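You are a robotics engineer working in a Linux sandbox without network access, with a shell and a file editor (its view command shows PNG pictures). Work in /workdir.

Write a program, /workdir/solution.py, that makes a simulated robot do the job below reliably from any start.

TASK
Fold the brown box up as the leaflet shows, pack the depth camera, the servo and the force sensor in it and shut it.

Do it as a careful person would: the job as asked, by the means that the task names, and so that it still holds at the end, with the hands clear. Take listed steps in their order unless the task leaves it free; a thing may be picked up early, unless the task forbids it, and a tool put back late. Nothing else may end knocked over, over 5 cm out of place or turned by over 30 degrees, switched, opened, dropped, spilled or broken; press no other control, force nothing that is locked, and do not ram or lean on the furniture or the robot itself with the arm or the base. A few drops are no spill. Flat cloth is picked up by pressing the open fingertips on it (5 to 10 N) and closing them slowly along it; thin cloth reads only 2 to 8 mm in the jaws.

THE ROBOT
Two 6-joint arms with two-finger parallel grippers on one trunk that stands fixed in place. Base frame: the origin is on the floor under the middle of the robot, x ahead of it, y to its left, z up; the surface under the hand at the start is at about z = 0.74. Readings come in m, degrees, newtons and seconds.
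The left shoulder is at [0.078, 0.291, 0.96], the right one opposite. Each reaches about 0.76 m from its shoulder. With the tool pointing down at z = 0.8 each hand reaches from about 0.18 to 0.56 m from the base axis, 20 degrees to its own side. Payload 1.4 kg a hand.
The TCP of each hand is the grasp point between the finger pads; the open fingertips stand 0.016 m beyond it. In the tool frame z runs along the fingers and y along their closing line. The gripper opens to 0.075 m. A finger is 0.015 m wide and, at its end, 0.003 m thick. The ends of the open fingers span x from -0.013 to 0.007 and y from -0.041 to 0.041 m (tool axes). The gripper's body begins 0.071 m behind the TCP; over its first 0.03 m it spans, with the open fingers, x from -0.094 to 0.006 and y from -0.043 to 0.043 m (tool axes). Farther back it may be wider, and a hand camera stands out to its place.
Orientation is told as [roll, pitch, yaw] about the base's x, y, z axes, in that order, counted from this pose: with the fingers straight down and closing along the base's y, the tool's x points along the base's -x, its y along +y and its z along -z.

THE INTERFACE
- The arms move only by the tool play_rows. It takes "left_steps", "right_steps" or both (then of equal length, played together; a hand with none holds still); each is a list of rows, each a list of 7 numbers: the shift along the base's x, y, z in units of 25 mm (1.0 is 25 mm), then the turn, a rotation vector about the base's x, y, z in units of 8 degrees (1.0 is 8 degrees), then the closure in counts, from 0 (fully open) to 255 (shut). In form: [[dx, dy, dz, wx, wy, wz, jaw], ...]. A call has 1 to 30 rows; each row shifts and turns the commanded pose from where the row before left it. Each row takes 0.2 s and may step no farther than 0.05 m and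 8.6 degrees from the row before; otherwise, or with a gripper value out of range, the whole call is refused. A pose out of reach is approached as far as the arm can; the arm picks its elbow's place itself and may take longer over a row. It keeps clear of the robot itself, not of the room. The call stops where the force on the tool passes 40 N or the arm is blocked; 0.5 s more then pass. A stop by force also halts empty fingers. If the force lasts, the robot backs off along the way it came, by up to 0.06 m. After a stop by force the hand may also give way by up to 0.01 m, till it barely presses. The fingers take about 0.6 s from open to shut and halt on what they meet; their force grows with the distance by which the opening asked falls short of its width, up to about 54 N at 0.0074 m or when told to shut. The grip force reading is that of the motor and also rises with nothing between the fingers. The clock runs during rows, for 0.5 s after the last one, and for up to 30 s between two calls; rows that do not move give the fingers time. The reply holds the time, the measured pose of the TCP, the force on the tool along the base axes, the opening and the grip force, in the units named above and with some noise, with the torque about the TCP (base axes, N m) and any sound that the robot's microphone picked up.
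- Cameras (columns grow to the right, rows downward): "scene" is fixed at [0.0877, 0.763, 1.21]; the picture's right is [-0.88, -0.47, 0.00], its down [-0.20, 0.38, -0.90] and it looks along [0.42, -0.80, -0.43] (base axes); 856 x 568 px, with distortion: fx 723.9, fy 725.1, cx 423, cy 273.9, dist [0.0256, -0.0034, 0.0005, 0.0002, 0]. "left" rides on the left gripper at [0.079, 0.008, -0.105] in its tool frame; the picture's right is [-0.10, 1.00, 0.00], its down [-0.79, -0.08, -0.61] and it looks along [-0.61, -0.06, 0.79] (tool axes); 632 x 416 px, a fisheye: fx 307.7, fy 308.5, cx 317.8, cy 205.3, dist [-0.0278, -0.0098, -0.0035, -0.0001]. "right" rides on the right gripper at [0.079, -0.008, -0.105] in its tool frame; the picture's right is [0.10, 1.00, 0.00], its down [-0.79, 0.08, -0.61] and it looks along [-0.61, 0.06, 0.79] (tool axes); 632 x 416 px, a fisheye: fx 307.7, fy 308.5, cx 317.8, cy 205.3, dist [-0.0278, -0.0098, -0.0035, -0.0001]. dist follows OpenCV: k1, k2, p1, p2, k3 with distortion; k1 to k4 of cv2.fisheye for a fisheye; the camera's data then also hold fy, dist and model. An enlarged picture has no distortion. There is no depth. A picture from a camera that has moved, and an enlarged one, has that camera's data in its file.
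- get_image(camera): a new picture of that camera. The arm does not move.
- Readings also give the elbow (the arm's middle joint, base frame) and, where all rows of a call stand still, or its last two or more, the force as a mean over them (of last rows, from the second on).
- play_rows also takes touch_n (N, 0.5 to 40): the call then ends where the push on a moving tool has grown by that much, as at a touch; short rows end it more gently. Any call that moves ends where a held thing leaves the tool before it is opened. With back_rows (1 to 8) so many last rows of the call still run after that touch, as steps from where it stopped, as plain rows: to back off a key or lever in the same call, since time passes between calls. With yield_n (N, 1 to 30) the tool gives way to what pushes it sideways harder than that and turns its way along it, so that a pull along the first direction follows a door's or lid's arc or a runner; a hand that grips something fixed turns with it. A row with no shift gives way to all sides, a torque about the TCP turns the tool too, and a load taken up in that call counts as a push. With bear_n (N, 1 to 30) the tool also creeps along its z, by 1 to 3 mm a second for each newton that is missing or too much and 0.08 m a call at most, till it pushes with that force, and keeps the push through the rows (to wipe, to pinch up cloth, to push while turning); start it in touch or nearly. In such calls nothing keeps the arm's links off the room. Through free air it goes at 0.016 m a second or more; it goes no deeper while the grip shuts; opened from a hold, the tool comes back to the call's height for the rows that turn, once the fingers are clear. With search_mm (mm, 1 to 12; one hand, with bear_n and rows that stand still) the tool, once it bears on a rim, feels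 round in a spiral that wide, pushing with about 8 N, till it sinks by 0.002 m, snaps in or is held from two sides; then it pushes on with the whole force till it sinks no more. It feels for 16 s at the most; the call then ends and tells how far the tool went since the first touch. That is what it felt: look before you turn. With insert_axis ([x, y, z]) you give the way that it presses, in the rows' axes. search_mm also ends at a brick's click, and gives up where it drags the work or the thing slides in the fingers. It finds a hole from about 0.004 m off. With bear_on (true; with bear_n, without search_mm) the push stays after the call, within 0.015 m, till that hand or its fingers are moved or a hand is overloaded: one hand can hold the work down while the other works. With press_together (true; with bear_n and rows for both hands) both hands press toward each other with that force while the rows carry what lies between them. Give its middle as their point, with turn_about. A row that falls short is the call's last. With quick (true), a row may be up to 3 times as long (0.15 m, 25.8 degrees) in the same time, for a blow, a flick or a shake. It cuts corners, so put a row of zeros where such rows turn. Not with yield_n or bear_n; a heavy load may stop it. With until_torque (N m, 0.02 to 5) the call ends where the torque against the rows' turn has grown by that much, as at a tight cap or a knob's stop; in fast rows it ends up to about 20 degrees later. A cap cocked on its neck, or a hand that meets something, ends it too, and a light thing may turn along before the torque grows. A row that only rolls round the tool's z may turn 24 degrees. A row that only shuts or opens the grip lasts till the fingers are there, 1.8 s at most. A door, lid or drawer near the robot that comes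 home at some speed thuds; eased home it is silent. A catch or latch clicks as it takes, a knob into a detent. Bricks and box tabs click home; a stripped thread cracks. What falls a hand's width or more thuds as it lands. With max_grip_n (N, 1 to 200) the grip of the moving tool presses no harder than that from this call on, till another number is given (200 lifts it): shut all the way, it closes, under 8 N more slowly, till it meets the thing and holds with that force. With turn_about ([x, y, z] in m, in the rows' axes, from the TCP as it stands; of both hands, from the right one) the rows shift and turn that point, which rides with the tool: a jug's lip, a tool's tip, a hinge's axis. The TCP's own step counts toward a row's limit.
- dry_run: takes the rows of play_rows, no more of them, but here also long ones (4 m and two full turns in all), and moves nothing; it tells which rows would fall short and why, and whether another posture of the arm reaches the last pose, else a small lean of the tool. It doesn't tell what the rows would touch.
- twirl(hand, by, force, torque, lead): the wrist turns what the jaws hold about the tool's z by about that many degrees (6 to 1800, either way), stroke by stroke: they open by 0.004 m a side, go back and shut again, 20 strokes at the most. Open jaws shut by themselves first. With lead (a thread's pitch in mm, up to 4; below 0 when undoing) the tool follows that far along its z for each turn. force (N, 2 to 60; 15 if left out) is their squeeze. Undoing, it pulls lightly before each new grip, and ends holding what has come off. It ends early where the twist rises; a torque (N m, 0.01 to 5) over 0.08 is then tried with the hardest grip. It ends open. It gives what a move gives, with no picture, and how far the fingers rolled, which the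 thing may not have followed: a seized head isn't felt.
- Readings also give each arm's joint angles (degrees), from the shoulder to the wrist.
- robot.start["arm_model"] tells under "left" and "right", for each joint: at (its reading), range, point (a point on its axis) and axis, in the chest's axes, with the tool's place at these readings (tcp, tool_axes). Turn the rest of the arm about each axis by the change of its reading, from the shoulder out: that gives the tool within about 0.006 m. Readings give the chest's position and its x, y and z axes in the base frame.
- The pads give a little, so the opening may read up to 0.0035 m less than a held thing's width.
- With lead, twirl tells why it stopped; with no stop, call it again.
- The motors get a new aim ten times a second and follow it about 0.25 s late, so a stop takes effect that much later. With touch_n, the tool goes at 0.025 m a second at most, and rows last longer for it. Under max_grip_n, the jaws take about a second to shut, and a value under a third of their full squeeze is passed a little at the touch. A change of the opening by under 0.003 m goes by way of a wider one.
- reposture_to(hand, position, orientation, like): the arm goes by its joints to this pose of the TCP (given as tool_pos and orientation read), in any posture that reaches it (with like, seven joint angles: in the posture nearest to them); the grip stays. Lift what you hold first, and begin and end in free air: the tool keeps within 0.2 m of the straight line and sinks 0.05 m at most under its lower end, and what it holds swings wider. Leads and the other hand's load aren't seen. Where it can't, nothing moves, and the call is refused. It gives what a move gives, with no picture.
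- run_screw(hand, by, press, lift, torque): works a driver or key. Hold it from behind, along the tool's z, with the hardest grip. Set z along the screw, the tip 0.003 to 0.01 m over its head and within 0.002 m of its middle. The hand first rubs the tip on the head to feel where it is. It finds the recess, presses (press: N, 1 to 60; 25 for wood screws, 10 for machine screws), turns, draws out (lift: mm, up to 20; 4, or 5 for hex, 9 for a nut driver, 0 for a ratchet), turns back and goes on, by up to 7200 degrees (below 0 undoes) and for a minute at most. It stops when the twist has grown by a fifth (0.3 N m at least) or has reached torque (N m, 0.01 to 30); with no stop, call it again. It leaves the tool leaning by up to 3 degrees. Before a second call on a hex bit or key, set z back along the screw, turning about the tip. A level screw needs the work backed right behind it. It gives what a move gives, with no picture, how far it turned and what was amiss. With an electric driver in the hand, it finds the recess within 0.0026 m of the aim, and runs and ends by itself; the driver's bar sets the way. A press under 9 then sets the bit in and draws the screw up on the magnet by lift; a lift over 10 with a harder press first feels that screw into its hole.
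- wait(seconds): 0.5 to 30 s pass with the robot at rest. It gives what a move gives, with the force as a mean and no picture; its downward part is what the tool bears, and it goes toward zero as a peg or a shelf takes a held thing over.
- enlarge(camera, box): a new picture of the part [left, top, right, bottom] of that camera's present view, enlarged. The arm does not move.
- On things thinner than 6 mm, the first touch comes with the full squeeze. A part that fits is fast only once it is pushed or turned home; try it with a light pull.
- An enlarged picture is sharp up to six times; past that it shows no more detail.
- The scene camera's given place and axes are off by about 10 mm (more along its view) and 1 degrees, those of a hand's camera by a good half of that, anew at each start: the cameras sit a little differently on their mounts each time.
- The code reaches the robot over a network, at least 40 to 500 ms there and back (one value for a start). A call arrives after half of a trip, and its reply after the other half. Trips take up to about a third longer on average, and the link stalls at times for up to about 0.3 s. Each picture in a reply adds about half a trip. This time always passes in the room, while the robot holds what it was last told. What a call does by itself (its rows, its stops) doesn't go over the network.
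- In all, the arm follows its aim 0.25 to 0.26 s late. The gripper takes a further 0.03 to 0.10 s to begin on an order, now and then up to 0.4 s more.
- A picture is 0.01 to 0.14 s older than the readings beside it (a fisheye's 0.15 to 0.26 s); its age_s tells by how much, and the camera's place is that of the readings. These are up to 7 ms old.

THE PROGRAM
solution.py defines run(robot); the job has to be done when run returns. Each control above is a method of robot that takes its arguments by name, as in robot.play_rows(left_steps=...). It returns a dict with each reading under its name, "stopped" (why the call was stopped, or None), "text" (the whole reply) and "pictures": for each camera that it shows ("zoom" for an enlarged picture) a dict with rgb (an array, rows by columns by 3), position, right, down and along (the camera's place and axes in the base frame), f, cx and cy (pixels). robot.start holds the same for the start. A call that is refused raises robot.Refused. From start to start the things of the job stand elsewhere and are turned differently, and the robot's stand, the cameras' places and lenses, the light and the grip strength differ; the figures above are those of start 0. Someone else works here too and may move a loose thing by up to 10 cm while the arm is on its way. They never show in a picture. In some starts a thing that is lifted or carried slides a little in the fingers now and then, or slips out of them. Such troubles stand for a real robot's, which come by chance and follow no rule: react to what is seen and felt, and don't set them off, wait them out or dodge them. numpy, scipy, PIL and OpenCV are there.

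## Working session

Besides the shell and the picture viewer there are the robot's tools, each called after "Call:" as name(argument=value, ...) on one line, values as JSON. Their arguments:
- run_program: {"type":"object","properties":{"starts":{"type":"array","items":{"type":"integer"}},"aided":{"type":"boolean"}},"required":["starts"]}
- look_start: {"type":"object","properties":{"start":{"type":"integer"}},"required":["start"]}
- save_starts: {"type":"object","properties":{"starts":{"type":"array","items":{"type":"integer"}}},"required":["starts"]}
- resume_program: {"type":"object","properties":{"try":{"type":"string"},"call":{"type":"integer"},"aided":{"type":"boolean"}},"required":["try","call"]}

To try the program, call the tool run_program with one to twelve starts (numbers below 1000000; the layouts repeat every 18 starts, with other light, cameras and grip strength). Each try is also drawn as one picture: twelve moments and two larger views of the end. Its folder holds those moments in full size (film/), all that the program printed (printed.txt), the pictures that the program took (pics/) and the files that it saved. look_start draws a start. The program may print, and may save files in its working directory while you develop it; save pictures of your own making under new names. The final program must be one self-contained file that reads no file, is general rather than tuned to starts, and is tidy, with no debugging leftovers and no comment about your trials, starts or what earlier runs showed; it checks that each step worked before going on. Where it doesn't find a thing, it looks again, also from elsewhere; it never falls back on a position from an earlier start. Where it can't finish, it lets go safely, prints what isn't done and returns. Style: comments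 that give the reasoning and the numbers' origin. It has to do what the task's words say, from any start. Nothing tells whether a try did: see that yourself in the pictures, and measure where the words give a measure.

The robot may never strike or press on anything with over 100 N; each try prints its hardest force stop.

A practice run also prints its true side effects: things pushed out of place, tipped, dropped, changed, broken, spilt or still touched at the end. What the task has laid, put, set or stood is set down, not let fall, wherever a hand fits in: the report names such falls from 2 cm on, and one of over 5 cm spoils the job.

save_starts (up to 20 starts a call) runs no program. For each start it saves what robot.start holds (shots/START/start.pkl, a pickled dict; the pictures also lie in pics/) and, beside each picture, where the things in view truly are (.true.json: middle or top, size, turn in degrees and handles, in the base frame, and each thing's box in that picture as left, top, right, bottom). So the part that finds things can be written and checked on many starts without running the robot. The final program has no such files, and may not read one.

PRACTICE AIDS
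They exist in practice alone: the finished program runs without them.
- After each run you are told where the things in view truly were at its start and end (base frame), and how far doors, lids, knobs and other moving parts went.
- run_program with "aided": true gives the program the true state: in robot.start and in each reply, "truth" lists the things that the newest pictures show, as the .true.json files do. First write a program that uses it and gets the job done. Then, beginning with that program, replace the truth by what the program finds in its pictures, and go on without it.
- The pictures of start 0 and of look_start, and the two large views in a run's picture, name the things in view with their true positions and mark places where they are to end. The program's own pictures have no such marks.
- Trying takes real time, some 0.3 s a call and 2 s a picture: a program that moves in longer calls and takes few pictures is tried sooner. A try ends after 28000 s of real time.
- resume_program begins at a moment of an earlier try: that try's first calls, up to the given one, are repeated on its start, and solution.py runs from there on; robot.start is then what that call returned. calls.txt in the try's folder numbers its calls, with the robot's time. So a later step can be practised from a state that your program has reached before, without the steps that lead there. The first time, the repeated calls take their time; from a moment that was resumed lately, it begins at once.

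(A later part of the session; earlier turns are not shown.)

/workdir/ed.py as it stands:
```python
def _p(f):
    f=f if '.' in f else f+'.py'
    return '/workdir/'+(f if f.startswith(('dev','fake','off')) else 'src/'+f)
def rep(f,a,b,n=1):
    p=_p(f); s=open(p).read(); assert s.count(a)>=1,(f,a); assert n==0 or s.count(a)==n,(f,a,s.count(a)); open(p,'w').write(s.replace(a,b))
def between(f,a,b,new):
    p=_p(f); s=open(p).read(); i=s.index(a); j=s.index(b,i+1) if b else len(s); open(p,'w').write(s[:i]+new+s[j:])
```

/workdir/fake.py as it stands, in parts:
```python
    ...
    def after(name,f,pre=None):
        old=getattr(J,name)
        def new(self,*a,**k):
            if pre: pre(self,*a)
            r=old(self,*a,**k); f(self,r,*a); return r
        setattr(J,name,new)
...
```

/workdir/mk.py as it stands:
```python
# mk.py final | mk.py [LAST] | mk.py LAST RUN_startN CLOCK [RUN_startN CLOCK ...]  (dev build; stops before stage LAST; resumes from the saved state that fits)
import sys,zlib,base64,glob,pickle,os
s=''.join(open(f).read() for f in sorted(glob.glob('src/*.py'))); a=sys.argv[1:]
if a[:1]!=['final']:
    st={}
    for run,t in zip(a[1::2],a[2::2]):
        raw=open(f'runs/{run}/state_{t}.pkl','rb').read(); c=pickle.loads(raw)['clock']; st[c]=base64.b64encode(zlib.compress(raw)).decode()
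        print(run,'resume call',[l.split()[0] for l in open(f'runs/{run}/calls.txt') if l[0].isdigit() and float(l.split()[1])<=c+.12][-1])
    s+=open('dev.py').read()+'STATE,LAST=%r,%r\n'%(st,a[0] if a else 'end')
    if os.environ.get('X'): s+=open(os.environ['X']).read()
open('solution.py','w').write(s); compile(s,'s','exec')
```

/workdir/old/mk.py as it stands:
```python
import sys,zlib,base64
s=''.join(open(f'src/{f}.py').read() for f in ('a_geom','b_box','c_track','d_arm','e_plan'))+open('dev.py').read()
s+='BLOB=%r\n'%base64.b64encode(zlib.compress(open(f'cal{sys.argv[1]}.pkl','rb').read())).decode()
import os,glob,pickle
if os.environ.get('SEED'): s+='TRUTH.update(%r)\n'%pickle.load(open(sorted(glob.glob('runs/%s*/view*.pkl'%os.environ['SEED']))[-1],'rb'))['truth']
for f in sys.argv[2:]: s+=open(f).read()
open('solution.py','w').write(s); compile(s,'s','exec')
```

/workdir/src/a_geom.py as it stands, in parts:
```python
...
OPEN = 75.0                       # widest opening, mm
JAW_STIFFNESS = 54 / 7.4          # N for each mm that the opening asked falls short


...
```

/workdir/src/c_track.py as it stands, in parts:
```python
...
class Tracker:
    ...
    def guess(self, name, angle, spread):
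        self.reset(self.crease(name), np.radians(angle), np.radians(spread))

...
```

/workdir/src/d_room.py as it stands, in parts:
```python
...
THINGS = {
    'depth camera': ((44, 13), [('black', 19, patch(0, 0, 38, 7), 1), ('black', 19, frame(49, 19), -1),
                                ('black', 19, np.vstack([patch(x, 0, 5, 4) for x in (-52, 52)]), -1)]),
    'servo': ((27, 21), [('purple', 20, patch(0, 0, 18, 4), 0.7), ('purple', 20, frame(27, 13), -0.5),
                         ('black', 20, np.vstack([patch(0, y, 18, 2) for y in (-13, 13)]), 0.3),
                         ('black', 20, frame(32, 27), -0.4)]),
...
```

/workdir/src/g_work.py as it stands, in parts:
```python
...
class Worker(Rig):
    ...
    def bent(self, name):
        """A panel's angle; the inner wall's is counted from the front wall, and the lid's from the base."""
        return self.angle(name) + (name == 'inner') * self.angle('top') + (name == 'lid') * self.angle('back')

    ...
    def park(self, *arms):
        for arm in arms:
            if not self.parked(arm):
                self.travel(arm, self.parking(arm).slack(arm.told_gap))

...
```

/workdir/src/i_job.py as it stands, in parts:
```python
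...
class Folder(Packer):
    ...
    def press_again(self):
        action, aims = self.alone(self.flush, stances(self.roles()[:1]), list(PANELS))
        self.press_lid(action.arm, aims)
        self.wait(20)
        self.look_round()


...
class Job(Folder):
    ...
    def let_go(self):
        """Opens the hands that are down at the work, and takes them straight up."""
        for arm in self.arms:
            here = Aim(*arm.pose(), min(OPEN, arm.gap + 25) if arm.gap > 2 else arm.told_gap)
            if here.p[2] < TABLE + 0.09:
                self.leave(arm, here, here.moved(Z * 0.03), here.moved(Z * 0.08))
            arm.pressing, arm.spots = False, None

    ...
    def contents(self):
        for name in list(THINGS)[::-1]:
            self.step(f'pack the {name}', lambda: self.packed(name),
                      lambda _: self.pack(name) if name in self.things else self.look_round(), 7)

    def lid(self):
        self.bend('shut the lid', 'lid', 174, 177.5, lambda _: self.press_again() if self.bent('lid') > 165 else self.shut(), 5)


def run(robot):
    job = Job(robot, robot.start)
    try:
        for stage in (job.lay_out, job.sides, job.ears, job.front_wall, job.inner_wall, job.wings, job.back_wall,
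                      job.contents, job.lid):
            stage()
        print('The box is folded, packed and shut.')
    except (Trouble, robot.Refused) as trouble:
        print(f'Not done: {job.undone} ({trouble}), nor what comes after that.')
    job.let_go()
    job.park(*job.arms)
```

```bash
cd /workdir; grep -h "thing.*depth" runs/070_start*/log.txt | awk '{print $6, $7,$8,$9,$10,$11}' | sort -n | awk 'NR<=45 && NR%2==1' | tr '\n' ';'; sed -n '/^THINGS/,/^class Map/p' src/d_room.py; sed -n '/def find_thing/,/def find_leaflet/p' src/d_room.py
```

```text
met something on their way to;0.44 [392 620 20] [-19 581;0.47 [248 584 12] [-164 636;0.49 [248 584 12] [-164 636;0.50 [716 152 108] [279 106;0.51 [120 476 132] [-317 431;0.51 [604 640 72] [166 594;0.59 [712 -32 76] [283 -96;0.62 [640 124 48] [200 65;0.63 [432 40 4] [0 -12;0.63 [640 124 56] [202 55;0.65 [436 4 8] [-15 -7;0.66 [636 168 64] [227 137;0.71 [431 34 8] [-17 -4;0.72 [478 93 168] [58 28;0.73 [415 28 176] [6 -2;0.75 [564 -300 176] [-2 -6;0.79 [438 47 176] [6 -4;0.81 [441 53 8] [-1 4;0.81 [640 -316 136] [-1 1;0.82 [320 -296 160] [0 4;0.83 [336 -466 12] [-20 -2;0.83 [446 49 4] [10 -0;THINGS = {
    'depth camera': ((44, 13), [('black', 19, patch(0, 0, 38, 7), 1), ('black', 19, frame(49, 19), -1),
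                                ('black', 19, np.vstack([patch(x, 0, 5, 4) for x in (-52, 52)]), -1)]),
    'servo': ((27, 21), [('purple', 20, patch(0, 0, 18, 4), 0.7), ('purple', 20, frame(27, 13), -0.5),
                         ('black', 20, np.vstack([patch(0, y, 18, 2) for y in (-13, 13)]), 0.3),
                         ('black', 20, frame(32, 27), -0.4)]),
    'force sensor': ((24, 24), [('red', 10, ring(21), 1), ('red', 10, ring(32), -0.7)]),
}
LEAFLET_LEAN = np.radians(30)      # the leaflet is an A3 sheet that leans back on a stand


def colour_mask(view, colour):
    soft = cv2.GaussianBlur(view.rgb, (0, 0), 1.0)
    r, g, b = soft.transpose(2, 0, 1)
    if colour == 'red':
        red = cv2.morphologyEx(np.uint8((r - 2 * g + b > 0.15 * r + 4) & (r > 1.1 * b)), cv2.MORPH_CLOSE, square(7))
        for rim in cv2.findContours(red, cv2.RETR_EXTERNAL, cv2.CHAIN_APPROX_SIMPLE)[0]:
            cv2.fillConvexPoly(red, cv2.convexHull(rim), 1)       # the ring and the plate in it
        return red
    if colour == 'purple':
        return (b > 1.2 * g + 6) & (r > 1.02 * g)
    return (r < 0.5 * cv2.morphologyEx(r, cv2.MORPH_CLOSE, square(91))) & (brownness(soft) < 0.08)


class Map:
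    def find_thing(self, name):
        """A thing's place, or None."""
        (long, wide), looks = THINGS[name]
        maps = {key: self.colour(*key) for key in {look[:2] for look in looks}}
        score, place = self.match([(maps[look[:2]], *look[2:]) for look in looks], range(0, 180 if long > wide else 1, 4))
        self.score = score
        return place if score > 0.35 else None

    def find_leaflet(self):
```

```bash
cd /workdir; python3 - <<'E'
from ed import *
rep('i_job', "        for name in list(THINGS)[::-1]:\n", "        for name in 2 * list(THINGS)[::-1]:        # twice, in case a later thing has pushed an earlier one\n")
rep('i_job', "174, 177.5, lambda _: self.press_again() if self.bent('lid') > 165 else", "173, 175, lambda _: self.press_again() if self.bent('lid') > 168 else")
rep('i_job', "    job.let_go()\n    job.park(*job.arms)", "    with suppress(Trouble, robot.Refused):\n        job.let_go()\n        job.park(*job.arms)")
rep('a_geom', "JAW_STIFFNESS = 54 / 7.4          # N for each mm that the opening asked falls short\n", "")
E
cat fake.py; python3 mk.py
```

```text
# kinematic dry test of solution.py (dev build) with stubbed vision and ideal outcomes.  fake.py START...
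import sys,pickle,json,glob,os,time,numpy as np
from scipy.spatial.transform import Rotation as Rot
def layout(s):
    T={}
    for f in glob.glob(f'/workdir/shots/{s}/pics/*.true.json'):
        t=json.load(open(f))
        for x in (t if isinstance(t,list) else t['things']): T[x['name']]=x
    return T
def one(s):
    st=pickle.load(open(f'/workdir/shots/{s}/start.pkl','rb')); T=layout(s)
    os.makedirs(f'/workdir/runs/fk_{s}',exist_ok=True); os.chdir(f'/workdir/runs/fk_{s}'); M={}; exec(compile(open('/workdir/solution.py').read(),'solution.py','exec'),M)
    W=dict(hold=None); M['print']=lambda *a,**k:k and print(*a,**k)
    class R:
        class Refused(Exception): pass
        def __init__(s): s.start=dict(st); s.r=dict(s.start,text='',stopped=None); del s.r['pictures']; s.K={n:M['Chain'](st['arm_model'][n],st['chest position']) for n in('left','right')}
        def wait(s,seconds): s.r['clock']+=seconds+.3; return s.r
        def get_image(s,camera): return dict(pictures=st['pictures'],text='',stopped=None)
        def dry_run(s,**k): return dict(text='')
        def play_rows(s,**k):
            for n in s.K:
                for r in k.get(n+'_steps',[]):
                    r=np.array(r); assert np.linalg.norm(r[:3])<=2 and np.linalg.norm(r[3:6])<=1.075 and 0<=r[6]<=255,r
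                    p,O,q=W.get('c'+n) or (s.r[n+'_tool_pos'],Rot.from_euler('xyz',s.r[n+'_orientation'],degrees=True),np.radians(s.r[n+'_joint angles'])[[0,1,3,4,5,6]])
                    p=p+r[:3]*.025; O=Rot.from_rotvec(r[3:6]*8,degrees=True)*O; A=O.as_matrix()@M['DOWN']; K=s.K[n]; q1=K.solve(p,A,q); gap=max(W.get(n,0),.075*(1-r[6]/255))
                    if K.margin(q1)<0: M['log']('LIMIT',n,None if q1 is None else np.degrees(q1).round())
                    if M['off_trunk'](p,A)<-15: M['log']('TRUNK',n,M['off_trunk'](p,A))
                    q=q if q1 is None else q1; W['c'+n]=p,O,q; tip=min((p+A@[0,k*gap/2,.016] for k in(1,-1)),key=lambda t:t[2]); F=np.zeros(3)
                    if tip[2]<.742:
                        ax,pt=K.forward(q)[2:]; Jc=np.cross(ax,tip-pt).T; C=Jc/M['Arm'].STIFFNESS@Jc.T; F[2]=(.742-tip[2])/C[2,2]
                        if gap>.005: F[:2]=-W.get('F',F*0)[:2]; F[2]-=C[2,:2]@F[:2]/C[2,2]
                        q=q+Jc.T@F/M['Arm'].STIFFNESS; p,A=K.forward(q)[:2]
                    s.r.update({n+'_tool_pos':p,n+'_orientation':Rot.from_matrix(A@M['DOWN']).as_euler('xyz',degrees=True),n+'_finger_gap':gap,n+'_contact_force':F if tip[2]<.76 else np.array([0,0,24]),n+'_joint angles':np.insert(np.degrees(q),2,0)})
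            s.r['clock']+=.8+.2*len(k.get('left_steps') or k['right_steps']); return s.r
    J,Tr=M['Job'],M['Tracker']; pl=lambda t:np.r_[t['centre'][:2],np.radians(t['yaw'])]
    def survey(self):
        self.tracker.x[Tr.PLACE]=b=pl(T['brown box']); self.things={n:pl(T[n]) if n in T else np.array([.4,(-.35,.38,.28)[i],0]) for i,n in enumerate(M['THINGS'])}
        f=f'/workdir/shots/{s}/room.pkl'
        self.leaflet,self.edge=pickle.load(open(f,'rb'))[:2] if os.path.exists(f) else (np.zeros((0,3)),(np.array([1.,0]),b[0]-.2))
        if os.path.exists(f): self.things=pickle.load(open(f,'rb'))[2]
    J.survey=survey; J.view=lambda self,arm:None; Tr.follow=lambda self,*v:True; J.look_round=lambda self:self.park(*self.arms)
    def see_thing(self,view,name,near):
        if W.get('to') is not None and W['hold']: self.things[name]=W['to'](self.box)[[0,1,3]]; W.update(to=None,hold=None,left=0,right=0)
        else: W['hold']=name; W.update(left=M['THINGS'][name][0][1]*.002,right=M['THINGS'][name][0][1]*.002)
    J.see_thing=see_thing
    def after(name,f,pre=None):
        old=getattr(J,name)
        def new(self,*a,**k):
            if pre: pre(self,*a)
            r=old(self,*a,**k); f(self,r,*a); return r
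        setattr(J,name,new)
    after('choose',lambda self,r,plan,*a:W.update(to=r.settings[2]) if 'carry' in plan.__qualname__ else None)
    after('drag',lambda self,r:self.tracker.x.__setitem__(Tr.PLACE,self.place))
    after('push_ear',lambda self,r,n,to:self.tracker.guess(n,89,1))
    after('roll_over',lambda self,r:[self.tracker.guess(n,a,1) for n,a in M['LATCHED'].items()] and self.latch())
    after('latch',lambda self,r:self.tracker.fix(M['LATCHED']))
    after('raise_back',lambda self,r:W.update(left=0,right=0),lambda self:W.update({self.roles()[0].name:.008}))
    oldb=J.bite
    def bite(self,name,to):
        a=self.angle(name)
        try: oldb(self,name,to)
        except M['Trouble'] as e:
            if 'no posture' in str(e): raise
        self.tracker.guess(name,a+22 if a<40 else {'flap':60}.get(name,82 if name[0]=='side' else 90),1)
        if name=='top': self.tracker.guess('inner',0,1)
    J.bite=bite
    old=J.move; J.move=lambda self,arm,*a,**k:(W.update(F=a[-1].force),old(self,arm,*a,**k))[1]
    r=R(); t=time.time(); M['run'](r); L=open('log.txt').read().split('\n')
    print(s,'clock %d cpu %d'%(r.r['clock'],time.time()-t),'LIMIT',sum('LIMIT' in l for l in L),'TRUNK',sum('TRUNK' in l for l in L),'aside',sum('SET_AS' in l for l in L),*[l[:200] for l in L if 'TROUBLE' in l][:1],*[l[:200] for l in L if 'EXC' in l],flush=True)
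for s in sys.argv[1:]: one(s)
```

```bash
cd /workdir; python3 - <<'E'
from ed import *
rep('fake', "    oldb=J.bite\n", "    after('shut',lambda self,r:self.tracker.guess('lid',90,1))\n    oldb=J.bite\n")
E
(python3 fake.py 4 8 2>&1 | tail -3) & python3 fake.py 11 6 2>&1 | tail -3; wait; for s in 4 8 11 6; do grep "use shut" runs/fk_$s/log.txt; done; awk '/SHUT/{c++} c==1' runs/fk_6/log.txt | sed -n 8,32p | cut -c1-120
```

```text
11 clock 1341 cpu 63 LIMIT 0 TRUNK 0 aside 1
6 clock 1293 cpu 54 LIMIT 0 TRUNK 0 aside 0
4 clock 1328 cpu 51 LIMIT 0 TRUNK 0 aside 2
8 clock 1336 cpu 66 LIMIT 0 TRUNK 0 aside 2
1080   use shut right [-1 0] [0 24.3 38.1] 0s
1080   use shut left [1 0] [3 26.4 43] 0s
1087   use shut right [-1 0] [0 20.7 38.1] 0s
1087   use shut left [1 0] [3 22.9 43] 0s
1101   use shut left [1 0] [3 24.3 38.1] 0s
1101   use shut right [-1 0] [0 26.4 44.6] 0s
1045   use shut right [-1 0] [0 24.3 38.1] 0s
1045   use shut left [1 0] [3 26.4 43] 0s
1061    . travel r [0 228 118] [0 0 24] g 0 0 
1064    . shut r [-0 153 66] [0 0 24] g 0 0 
1076    . shut r [-1 53 57] [0 0 24] g 71 0 
1078    . shut l [-0 -109 73] [0 0 24] g 0 0 
1080    . shut r [-1 49 47] [0 0 24] g 71 0 
1081    . shut l [0 -109 92] [0 0 24] g 0 0 
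1083    . shut l [0 -89 75] [0 0 24] g 0 0 
1085    . shut l [0 -81 75] [0 0 24] g 0 0 
1088    . shut l [-1 -48 55] [0 0 24] g 0 0 r [-1 43 50] [0 0 24] g 71 0 
1090    . settle l [-0 -54 53] [0 0 24] g 0 0 
1092    . settle l [-0 -56 53] [0 0 24] g 0 0 
1096    . shut r [-2 44 27] [0 0 0] g 71 0 
1098    . shut l [1 -86 56] [0 0 24] g 0 0 r [-1 44 25] [0 0 0] g 71 0 
1103    . press_lid l [-0 -65 83] [0 0 24] g 16 0 
1104    . settle l [-0 -59 83] [0 0 24] g 16 0 
1106    . settle l [-0 -57 83] [0 0 24] g 16 0 
1109    . bear l [0 -56 46] [0 0 24] g 16 0 
1110    . bear l [-6 -56 38] [0 0 24] g 16 0 
1118    . shut r [-1 49 47] [0 0 24] g 71 0 
1120    . ease_off l [-6 -56 68] [0 0 24] g 16 0 
1122    . shut l [0 -109 91] [0 0 24] g 0 0 
1124    . shut l [0 -85 52] [0 0 24] g 0 0 
1126    . shut l [0 -77 52] [0 0 24] g 0 0 
1129    . shut l [-1 -49 55] [0 0 24] g 0 0 r [-1 43 50] [0 0 24] g 71 0 
1131    . settle l [-0 -54 53] [0 0 24] g 0 0 
```

Call:
run_program(starts=[73,74,75,76,77,78,80,81,83,84,85,88], aided=true)

```text
start 73: the program ran to its end; ended at 2319 s after 1289 calls; force stops 0; side effects: none; picture: runs/071_start73/film.png
truly, at the start (base frame, m): brown box middle [0.336, -0.061, 0.741], turned -153.0 degrees; depth camera middle [0.356, -0.464, 0.75], turned -171.0 degrees; brown box inside top [0.337, -0.062, 0.743], turned -153.0 degrees; servo middle [0.499, 0.259, 0.75], turned -87.0 degrees; force sensor middle [0.574, 0.187, 0.749], turned 70.0 degrees; brown box right back ear middle [0.277, -0.194, 0.741], turned to 0.0 degrees (shut 90.0, open 0.0); brown box right side middle [0.235, -0.113, 0.741], turned to 0.0 degrees (shut 90.0, open 0.0); brown box back wall middle [0.378, -0.142, 0.741], turned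 to -0.0 degrees (shut 90.0, open 0.0); brown box right lid wing middle [0.327, -0.269, 0.741], turned to 0.0 degrees (shut 90.0, open 0.0); brown box lid middle [0.418, -0.219, 0.741], turned to -0.0 degrees (shut 90.0, open 0.0); brown box right front ear middle [0.191, -0.029, 0.741], turned to -0.0 degrees (shut 90.0, open 0.0); brown box front wall middle [0.294, 0.021, 0.741], turned to -0.0 degrees (shut 90.0, open 0.0); brown box lid flap middle [0.456, -0.292, 0.741], turned to 0.0 degrees (shut 90.0, open 0.0); brown box left back ear middle [0.479, -0.089, 0.741], turned to 0.0 degrees (shut 90.0, open 0.0); brown box wall top middle [0.282, 0.044, 0.741], turned to -0.0 degrees (shut 90.0, open 0.0); brown box left lid wing middle [0.512, -0.174, 0.741], turned to 0.0 degrees (shut 90.0, open 0.0)
truly, at the end (base frame, m): brown box middle [0.465, 0.099, 0.741], turned -174.0 degrees; depth camera middle [0.472, 0.047, 0.753], turned -174.0 degrees; servo middle [0.508, 0.085, 0.753], turned -179.0 degrees; force sensor middle [0.424, 0.079, 0.752], turned -13.0 degrees; brown box lid flap middle [0.458, 0.161, 0.811], turned to -66.0 degrees (shut 90.0, open 0.0); brown box wall top middle [0.457, 0.171, 0.788], turned to 59.6 degrees (shut 90.0, open 0.0); brown box front wall middle [0.457, 0.171, 0.764], turned to 81.8 degrees (shut 90.0, open 0.0); brown box inner wall middle [0.459, 0.15, 0.778], turned to 72.5 degrees (shut 90.0, open 0.0); brown box right lid wing middle [0.378, 0.085, 0.774], turned to 87.4 degrees (shut 90.0, open 0.0); brown box right side middle [0.373, 0.089, 0.764], turned to 89.3 degrees (shut 90.0, open 0.0); brown box lid middle [0.465, 0.091, 0.79], turned to 89.7 degrees (shut 90.0, open 0.0)
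truly, parts that move: brown box right back ear turns from 90 (shut) to 0 (open) degrees: 0 at the start, -12.7 to 149.1 on the way, 89.3 at the end; brown box right side turns from 90 (shut) to 0 (open) degrees: 0 at the start, 0 to 140.5 on the way, 89.3 at the end; brown box back wall turns from 90 (shut) to 0 (open) degrees: -0 at the start, -0.7 to 90.6 on the way, 86.8 at the end; brown box right lid wing turns from 90 (shut) to 0 (open) degrees: 0 at the start, 0 to 154.4 on the way, 87.4 at the end; brown box lid turns from 90 (shut) to 0 (open) degrees: -0 at the start, -0.1 to 96.3 on the way, 89.7 at the end; brown box right front ear turns from 90 (shut) to 0 (open) degrees: -0 at the start, -12.8 to 156.2 on the way, 89 at the end; brown box front wall turns from 90 (shut) to 0 (open) degrees: -0 at the start, -0.3 to 90.5 on the way, 81.8 at the end; brown box lid flap turns from 90 (shut) to 0 (open) degrees: 0 at the start, -113.7 to 108.1 on the way, -66 at the end

start 74: the program ran to its end; ended at 2893 s after 1358 calls; force stops 4, the hardest at 44 N; side effects: none; picture: runs/071_start74/film.png
truly, at the start (base frame, m): brown box middle [0.456, 0.055, 0.741], turned -166.0 degrees; depth camera middle [0.454, -0.442, 0.75], turned 69.0 degrees; brown box inside top [0.456, 0.053, 0.743], turned -166.0 degrees; servo middle [0.433, 0.245, 0.75], turned -137.0 degrees; force sensor middle [0.553, 0.273, 0.749], turned -71.0 degrees; brown box right back ear middle [0.367, -0.061, 0.741], turned to 0.0 degrees (shut 90.0, open 0.0); brown box right front ear middle [0.323, 0.119, 0.741], turned to -0.0 degrees (shut 90.0, open 0.0); brown box inner wall middle [0.422, 0.194, 0.741], turned to 0.0 degrees (shut 90.0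, open 0.0); brown box wall top middle [0.428, 0.169, 0.741], turned to -0.0 degrees (shut 90.0, open 0.0); brown box front wall middle [0.434, 0.144, 0.741], turned to -0.0 degrees (shut 90.0, open 0.0); brown box right lid wing middle [0.398, -0.145, 0.741], turned to 0.0 degrees (shut 90.0, open 0.0); brown box right side middle [0.345, 0.028, 0.741], turned to 0.0 degrees (shut 90.0, open 0.0); brown box back wall middle [0.478, -0.034, 0.741], turned to -0.0 degrees (shut 90.0, open 0.0); brown box lid middle [0.498, -0.118, 0.741], turned to -0.0 degrees (shut 90.0, open 0.0); brown box left front ear middle [0.544, 0.174, 0.741], turned to -0.0 degrees (shut 90.0, open 0.0); brown box lid flap middle [0.518, -0.198, 0.741], turned to 0.0 degrees (shut 90.0, open 0.0)
truly, at the end (base frame, m): brown box middle [0.421, 0.083, 0.741], turned -180.0 degrees; depth camera middle [0.416, 0.051, 0.753], turned -2.0 degrees; brown box inside top [0.421, 0.081, 0.743], turned -180.0 degrees; servo middle [0.38, 0.094, 0.753], turned -179.0 degrees; force sensor middle [0.462, 0.096, 0.752], turned 109.0 degrees; brown box lid flap middle [0.421, 0.011, 0.912], turned to -61.4 degrees (shut 90.0, open 0.0); brown box lid middle [0.422, 0.005, 0.838], turned to 55.2 degrees (shut 90.0, open 0.0); brown box right lid wing middle [0.331, 0.021, 0.836], turned to 78.0 degrees (shut 90.0, open 0.0); brown box wall top middle [0.42, 0.149, 0.786], turned to 91.1 degrees (shut 90.0, open 0.0); brown box left lid wing middle [0.512, 0.022, 0.836], turned to 77.9 degrees (shut 90.0, open 0.0); brown box front wall middle [0.42, 0.152, 0.764], turned to 89.3 degrees (shut 90.0, open 0.0); brown box inner wall middle [0.421, 0.145, 0.764], turned to 88.0 degrees (shut 90.0, open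 0.0); brown box back wall middle [0.422, 0.0, 0.759], turned to 51.9 degrees (shut 90.0, open 0.0); brown box right back ear middle [0.355, 0.017, 0.764], turned to 90.5 degrees (shut 90.0, open 0.0); brown box left back ear middle [0.488, 0.017, 0.764], turned to 88.4 degrees (shut 90.0, open 0.0); brown box right side middle [0.329, 0.082, 0.764], turned to 89.4 degrees (shut 90.0, open 0.0)
truly, parts that move: brown box right back ear turns from 90 (shut) to 0 (open) degrees: 0 at the start, -18.8 to 152.2 on the way, 90.5 at the end; brown box right front ear turns from 90 (shut) to 0 (open) degrees: -0 at the start, -18.9 to 152 on the way, 89.6 at the end; brown box inner wall turns from 90 (shut) to 0 (open) degrees: 0 at the start, -0.2 to 109.3 on the way, 88 at the end; brown box wall top turns from 90 (shut) to 0 (open) degrees: -0 at the start, -0.2 to 97.2 on the way, 91.1 at the end; brown box front wall turns from 90 (shut) to 0 (open) degrees: -0 at the start, -0.3 to 90.6 on the way, 89.3 at the end; brown box right lid wing turns from 90 (shut) to 0 (open) degrees: 0 at the start, 0 to 148.9 on the way, 78 at the end; brown box right side turns from 90 (shut) to 0 (open) degrees: 0 at the start, 0 to 142.7 on the way, 89.4 at the end; brown box back wall turns from 90 (shut) to 0 (open) degrees: -0 at the start, -0.6 to 90.6 on the way, 51.9 at the end
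square a side: the box is not as it was expected; looking again
shut the lid: the box is not as it was expected; looking again
shut the lid: the box is not as it was expected; looking again
shut the lid: the wings did not go in; looking again
shut the lid: the wings did not go in; looking again

start 75: the program ran to its end; ended at 2523 s after 1307 calls; force stops 0; side effects: none; picture: runs/071_start75/film.png
truly, at the start (base frame, m): brown box middle [0.336, 0.061, 0.741], turned -155.0 degrees; depth camera middle [0.436, -0.336, 0.75], turned 10.0 degrees; brown box inside top [0.337, 0.059, 0.743], turned -155.0 degrees; servo middle [0.368, 0.387, 0.75], turned -136.0 degrees; force sensor middle [0.251, 0.276, 0.749], turned -132.0 degrees; brown box right back ear middle [0.27, -0.07, 0.741], turned to 0.0 degrees (shut 90.0, open 0.0); brown box right side middle [0.232, 0.013, 0.741], turned to 0.0 degrees (shut 90.0, open 0.0); brown box back wall middle [0.374, -0.023, 0.741], turned to -0.0 degrees (shut 90.0, open 0.0); brown box right lid wing middle [0.317, -0.147, 0.741], turned to 0.0 degrees (shut 90.0, open 0.0); brown box lid middle [0.41, -0.101, 0.741], turned to -0.0 degrees (shut 90.0, open 0.0); brown box right front ear middle [0.193, 0.099, 0.741], turned to -0.0 degrees (shut 90.0, open 0.0); brown box inner wall middle [0.276, 0.191, 0.741], turned to 0.0 degrees (shut 90.0, open 0.0); brown box front wall middle [0.297, 0.144, 0.741], turned to -0.0 degrees (shut 90.0, open 0.0); brown box wall top middle [0.287, 0.168, 0.741], turned to -0.0 degrees (shut 90.0, open 0.0); brown box left front ear middle [0.4, 0.194, 0.741], turned to -0.0 degrees (shut 90.0, open 0.0); brown box left back ear middle [0.477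, 0.025, 0.741], turned to 0.0 degrees (shut 90.0, open 0.0)
truly, at the end (base frame, m): brown box middle [0.422, 0.074, 0.741], turned -172.0 degrees; depth camera middle [0.422, 0.038, 0.753], turned -8.0 degrees; brown box inside top [0.422, 0.072, 0.743], turned -172.0 degrees; servo middle [0.458, 0.069, 0.753], turned -179.0 degrees; force sensor middle [0.375, 0.08, 0.752], turned -134.0 degrees; brown box lid flap middle [0.431, 0.008, 0.906], turned to -78.9 degrees (shut 90.0, open 0.0); brown box left front ear middle [0.482, 0.149, 0.771], turned to 91.0 degrees (shut 90.0, open 0.0); brown box right front ear middle [0.342, 0.128, 0.771], turned to 91.0 degrees (shut 90.0, open 0.0); brown box wall top middle [0.405, 0.185, 0.755], turned to 96.3 degrees (shut 90.0, open 0.0); brown box inner wall middle [0.409, 0.162, 0.754], turned to 79.9 degrees (shut 90.0, open 0.0); brown box lid middle [0.432, 0.001, 0.837], turned to 58.6 degrees (shut 90.0, open 0.0); brown box front wall middle [0.408, 0.164, 0.746], turned to 12.5 degrees (shut 90.0, open 0.0); brown box left lid wing middle [0.518, 0.03, 0.834], turned to 82.7 degrees (shut 90.0, open 0.0); brown box right lid wing middle [0.338, 0.003, 0.834], turned to 70.9 degrees (shut 90.0, open 0.0); brown box left side middle [0.518, 0.088, 0.763], turned to 73.6 degrees (shut 90.0, open 0.0); brown box right side middle [0.325, 0.06, 0.763], turned to 73.5 degrees (shut 90.0, open 0.0)
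truly, parts that move: brown box right back ear turns from 90 (shut) to 0 (open) degrees: 0 at the start, -7.4 to 150.4 on the way, 88.1 at the end; brown box right side turns from 90 (shut) to 0 (open) degrees: 0 at the start, 0 to 138.8 on the way, 73.5 at the end; brown box back wall turns from 90 (shut) to 0 (open) degrees: -0 at the start, -0.7 to 90.6 on the way, 52.3 at the end; brown box right lid wing turns from 90 (shut) to 0 (open) degrees: 0 at the start, 0 to 148.3 on the way, 70.9 at the end; brown box lid turns from 90 (shut) to 0 (open) degrees: -0 at the start, -1.4 to 96.3 on the way, 58.6 at the end; brown box right front ear turns from 90 (shut) to 0 (open) degrees: -0 at the start, -7.4 to 151.1 on the way, 91 at the end; brown box inner wall turns from 90 (shut) to 0 (open) degrees: 0 at the start, 0 to 108.9 on the way, 79.9 at the end; brown box front wall turns from 90 (shut) to 0 (open) degrees: -0 at the start, -0.3 to 90.7 on the way, 12.5 at the end
lay the box straight: the left hand does not come to bear on the box; looking again
shut the lid: the box is not as it was expected; looking again
shut the lid: the box is not as it was expected; looking again
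shut the lid: the wings did not go in; looking again
shut the lid: the box is not as it was expected; looking again

start 76: the program ran to its end; ended at 1978 s after 1169 calls; force stops 0; side effects: none; picture: runs/071_start76/film.png
truly, at the start (base frame, m): brown box middle [0.378, -0.006, 0.741], turned -158.0 degrees; depth camera middle [0.317, -0.532, 0.75], turned 51.0 degrees; brown box inside top [0.379, -0.007, 0.743], turned -158.0 degrees; servo middle [0.435, 0.214, 0.75], turned 153.0 degrees; force sensor middle [0.311, 0.177, 0.749], turned 1.0 degrees; brown box wall top middle [0.334, 0.103, 0.741], turned to -0.0 degrees (shut 90.0, open 0.0); brown box inner wall middle [0.324, 0.127, 0.741], turned to 0.0 degrees (shut 90.0, open 0.0); brown box right lid wing middle [0.351, -0.213, 0.741], turned to 0.0 degrees (shut 90.0, open 0.0); brown box front wall middle [0.343, 0.079, 0.741], turned to -0.0 degrees (shut 90.0, open 0.0); brown box right back ear middle [0.308, -0.133, 0.741], turned to 0.0 degrees (shut 90.0, open 0.0); brown box lid middle [0.446, -0.171, 0.741], turned to -0.0 degrees (shut 90.0, open 0.0); brown box right front ear middle [0.237, 0.038, 0.741], turned to -0.0 degrees (shut 90.0, open 0.0); brown box back wall middle [0.413, -0.091, 0.741], turned to -0.0 degrees (shut 90.0, open 0.0); brown box left front ear middle [0.448, 0.125, 0.741], turned to -0.0 degrees (shut 90.0, open 0.0); brown box lid flap middle [0.477, -0.246, 0.741], turned to 0.0 degrees (shut 90.0, open 0.0); brown box right side middle [0.273, -0.049, 0.741], turned to 0.0 degrees (shut 90.0, open 0.0)
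truly, at the end (base frame, m): brown box inside top [0.428, 0.079, 0.743], turned -173.0 degrees; brown box wall top middle [0.42, 0.146, 0.787], turned to 80.8 degrees (shut 90.0, open 0.0); brown box front wall middle [0.42, 0.15, 0.764], turned to 89.4 degrees (shut 90.0, open 0.0); brown box inner wall middle [0.42, 0.143, 0.765], turned to 98.2 degrees (shut 90.0, open 0.0); brown box lid flap middle [0.421, 0.138, 0.768], turned to 86.5 degrees (shut 90.0, open 0.0); brown box right side middle [0.337, 0.07, 0.764], turned to 89.2 degrees (shut 90.0, open 0.0); brown box right lid wing middle [0.342, 0.066, 0.769], turned to 88.4 degrees (shut 90.0, open 0.0); brown box lid middle [0.429, 0.074, 0.786], turned to 93.0 degrees (shut 90.0, open 0.0)
truly, parts that move: brown box wall top turns from 90 (shut) to 0 (open) degrees: -0 at the start, -0.5 to 96.5 on the way, 80.8 at the end; brown box inner wall turns from 90 (shut) to 0 (open) degrees: 0 at the start, 0 to 109.6 on the way, 98.2 at the end; brown box right lid wing turns from 90 (shut) to 0 (open) degrees: 0 at the start, 0 to 149.7 on the way, 88.4 at the end; brown box front wall turns from 90 (shut) to 0 (open) degrees: -0 at the start, -0.3 to 91 on the way, 89.4 at the end; brown box right back ear turns from 90 (shut) to 0 (open) degrees: 0 at the start, -19.9 to 148.4 on the way, 89.5 at the end; brown box lid turns from 90 (shut) to 0 (open) degrees: -0 at the start, -0.2 to 93.1 on the way, 93 at the end; brown box right front ear turns from 90 (shut) to 0 (open) degrees: -0 at the start, -19.9 to 154.8 on the way, 89.6 at the end; brown box back wall turns from 90 (shut) to 0 (open) degrees: -0 at the start, -0.6 to 90.6 on the way, 87.2 at the end

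start 77: the program ran to its end; ended at 2462 s after 1405 calls; force stops 4, the hardest at 57 N; side effects: none; picture: runs/071_start77/film.png
truly, at the start (base frame, m): brown box middle [0.481, -0.017, 0.741], turned -177.0 degrees; depth camera middle [0.466, -0.436, 0.75], turned 124.0 degrees; brown box inside top [0.481, -0.019, 0.743], turned -177.0 degrees; servo middle [0.339, 0.165, 0.75], turned 53.0 degrees; force sensor middle [0.44, 0.283, 0.749], turned 101.0 degrees; brown box right lid wing middle [0.385, -0.203, 0.741], turned to 0.0 degrees (shut 90.0, open 0.0); brown box right back ear middle [0.371, -0.114, 0.741], turned to 0.0 degrees (shut 90.0, open 0.0); brown box lid middle [0.489, -0.195, 0.741], turned to -0.0 degrees (shut 90.0, open 0.0); brown box back wall middle [0.485, -0.109, 0.741], turned to -0.0 degrees (shut 90.0, open 0.0); brown box right side middle [0.367, -0.023, 0.741], turned to 0.0 degrees (shut 90.0, open 0.0); brown box lid flap middle [0.493, -0.277, 0.741], turned to 0.0 degrees (shut 90.0, open 0.0); brown box right front ear middle [0.362, 0.072, 0.741], turned to -0.0 degrees (shut 90.0, open 0.0); brown box left lid wing middle [0.593, -0.193, 0.741], turned to 0.0 degrees (shut 90.0, open 0.0); brown box left back ear middle [0.599, -0.103, 0.741], turned to 0.0 degrees (shut 90.0, open 0.0); brown box front wall middle [0.476, 0.074, 0.741], turned to -0.0 degrees (shut 90.0, open 0.0); brown box wall top middle [0.475, 0.1, 0.741], turned to -0.0 degrees (shut 90.0, open 0.0)
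truly, at the end (base frame, m): brown box middle [0.42, 0.086, 0.741], turned -178.0 degrees; brown box inside top [0.42, 0.084, 0.743], turned -178.0 degrees; brown box wall top middle [0.417, 0.152, 0.786], turned to 93.4 degrees (shut 90.0, open 0.0); brown box front wall middle [0.417, 0.155, 0.764], turned to 89.4 degrees (shut 90.0, open 0.0); brown box inner wall middle [0.418, 0.148, 0.764], turned to 85.7 degrees (shut 90.0, open 0.0); brown box lid flap middle [0.418, 0.143, 0.762], turned to 84.0 degrees (shut 90.0, open 0.0); brown box right side middle [0.328, 0.082, 0.764], turned to 89.8 degrees (shut 90.0, open 0.0); brown box right lid wing middle [0.332, 0.077, 0.766], turned to 87.6 degrees (shut 90.0, open 0.0); brown box lid middle [0.42, 0.078, 0.783], turned to 95.6 degrees (shut 90.0, open 0.0)
truly, parts that move: brown box right lid wing turns from 90 (shut) to 0 (open) degrees: 0 at the start, 0 to 151.5 on the way, 87.6 at the end; brown box right back ear turns from 90 (shut) to 0 (open) degrees: 0 at the start, -11.2 to 150.5 on the way, 89.4 at the end; brown box lid turns from 90 (shut) to 0 (open) degrees: -0 at the start, -0.2 to 95.6 on the way, 95.6 at the end; brown box back wall turns from 90 (shut) to 0 (open) degrees: -0 at the start, -0.7 to 90.6 on the way, 87.4 at the end; brown box right side turns from 90 (shut) to 0 (open) degrees: 0 at the start, 0 to 140.5 on the way, 89.8 at the end; brown box lid flap turns from 90 (shut) to 0 (open) degrees: 0 at the start, 0 to 110.2 on the way, 84 at the end; brown box right front ear turns from 90 (shut) to 0 (open) degrees: -0 at the start, -11.3 to 155.2 on the way, 89.6 at the end; brown box left lid wing turns from 90 (shut) to 0 (open) degrees: 0 at the start, 0 to 151.3 on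 the way, 87.6 at the end
fold a wing in: the box is not as it was expected; looking again

start 78: the program ran to its end; ended at 1771 s after 1056 calls; force stops 0; side effects: none; picture: runs/071_start78/film.png
truly, at the start (base frame, m): brown box middle [0.382, -0.057, 0.741], turned -156.0 degrees; depth camera middle [0.273, -0.378, 0.75], turned -25.0 degrees; brown box inside top [0.382, -0.059, 0.743], turned -156.0 degrees; servo middle [0.338, 0.31, 0.75], turned -15.0 degrees; force sensor middle [0.208, 0.145, 0.749], turned -21.0 degrees; brown box right side middle [0.278, -0.105, 0.741], turned to 0.0 degrees (shut 90.0, open 0.0); brown box inner wall middle [0.323, 0.073, 0.741], turned to 0.0 degrees (shut 90.0, open 0.0); brown box right back ear middle [0.316, -0.188, 0.741], turned to 0.0 degrees (shut 90.0, open 0.0); brown box wall top middle [0.333, 0.05, 0.741], turned to -0.0 degrees (shut 90.0, open 0.0); brown box front wall middle [0.344, 0.026, 0.741], turned to -0.0 degrees (shut 90.0, open 0.0); brown box back wall middle [0.42, -0.141, 0.741], turned to -0.0 degrees (shut 90.0, open 0.0); brown box right front ear middle [0.239, -0.019, 0.741], turned to -0.0 degrees (shut 90.0, open 0.0); brown box left front ear middle [0.447, 0.075, 0.741], turned to -0.0 degrees (shut 90.0, open 0.0); brown box right lid wing middle [0.362, -0.265, 0.741], turned to 0.0 degrees (shut 90.0, open 0.0); brown box lid middle [0.455, -0.22, 0.741], turned to -0.0 degrees (shut 90.0, open 0.0); brown box left side middle [0.486, -0.01, 0.741], turned to 0.0 degrees (shut 90.0, open 0.0)
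truly, at the end (base frame, m): brown box middle [0.419, 0.082, 0.741], turned -178.0 degrees; brown box wall top middle [0.416, 0.147, 0.787], turned to 81.6 degrees (shut 90.0, open 0.0); brown box front wall middle [0.416, 0.151, 0.764], turned to 89.4 degrees (shut 90.0, open 0.0); brown box inner wall middle [0.416, 0.144, 0.765], turned to 97.4 degrees (shut 90.0, open 0.0); brown box lid flap middle [0.417, 0.139, 0.768], turned to 86.6 degrees (shut 90.0, open 0.0); brown box right side middle [0.327, 0.078, 0.764], turned to 89.2 degrees (shut 90.0, open 0.0); brown box right lid wing middle [0.332, 0.073, 0.77], turned to 88.8 degrees (shut 90.0, open 0.0); brown box lid middle [0.419, 0.074, 0.786], turned to 92.9 degrees (shut 90.0, open 0.0)
truly, parts that move: brown box right side turns from 90 (shut) to 0 (open) degrees: 0 at the start, 0 to 140.7 on the way, 89.2 at the end; brown box inner wall turns from 90 (shut) to 0 (open) degrees: 0 at the start, 0 to 109.2 on the way, 97.4 at the end; brown box right back ear turns from 90 (shut) to 0 (open) degrees: 0 at the start, -13.2 to 149.2 on the way, 89.4 at the end; brown box wall top turns from 90 (shut) to 0 (open) degrees: -0 at the start, -0.3 to 98.1 on the way, 81.6 at the end; brown box front wall turns from 90 (shut) to 0 (open) degrees: -0 at the start, -0.3 to 90.5 on the way, 89.4 at the end; brown box back wall turns from 90 (shut) to 0 (open) degrees: -0 at the start, -0.5 to 90.6 on the way, 87.2 at the end; brown box right front ear turns from 90 (shut) to 0 (open) degrees: -0 at the start, -13.2 to 150.4 on the way, 89.6 at the end; brown box left front ear turns from 90 (shut) to 0 (open) degrees: -0 at the start, -12.2 to 152.9 on the way, 89.6 at the end
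fold a wing in: the box is not as it was expected; looking again

start 80: the program ran to its end; ended at 2436 s after 1410 calls; force stops 0; side effects: none; picture: runs/071_start80/film.png
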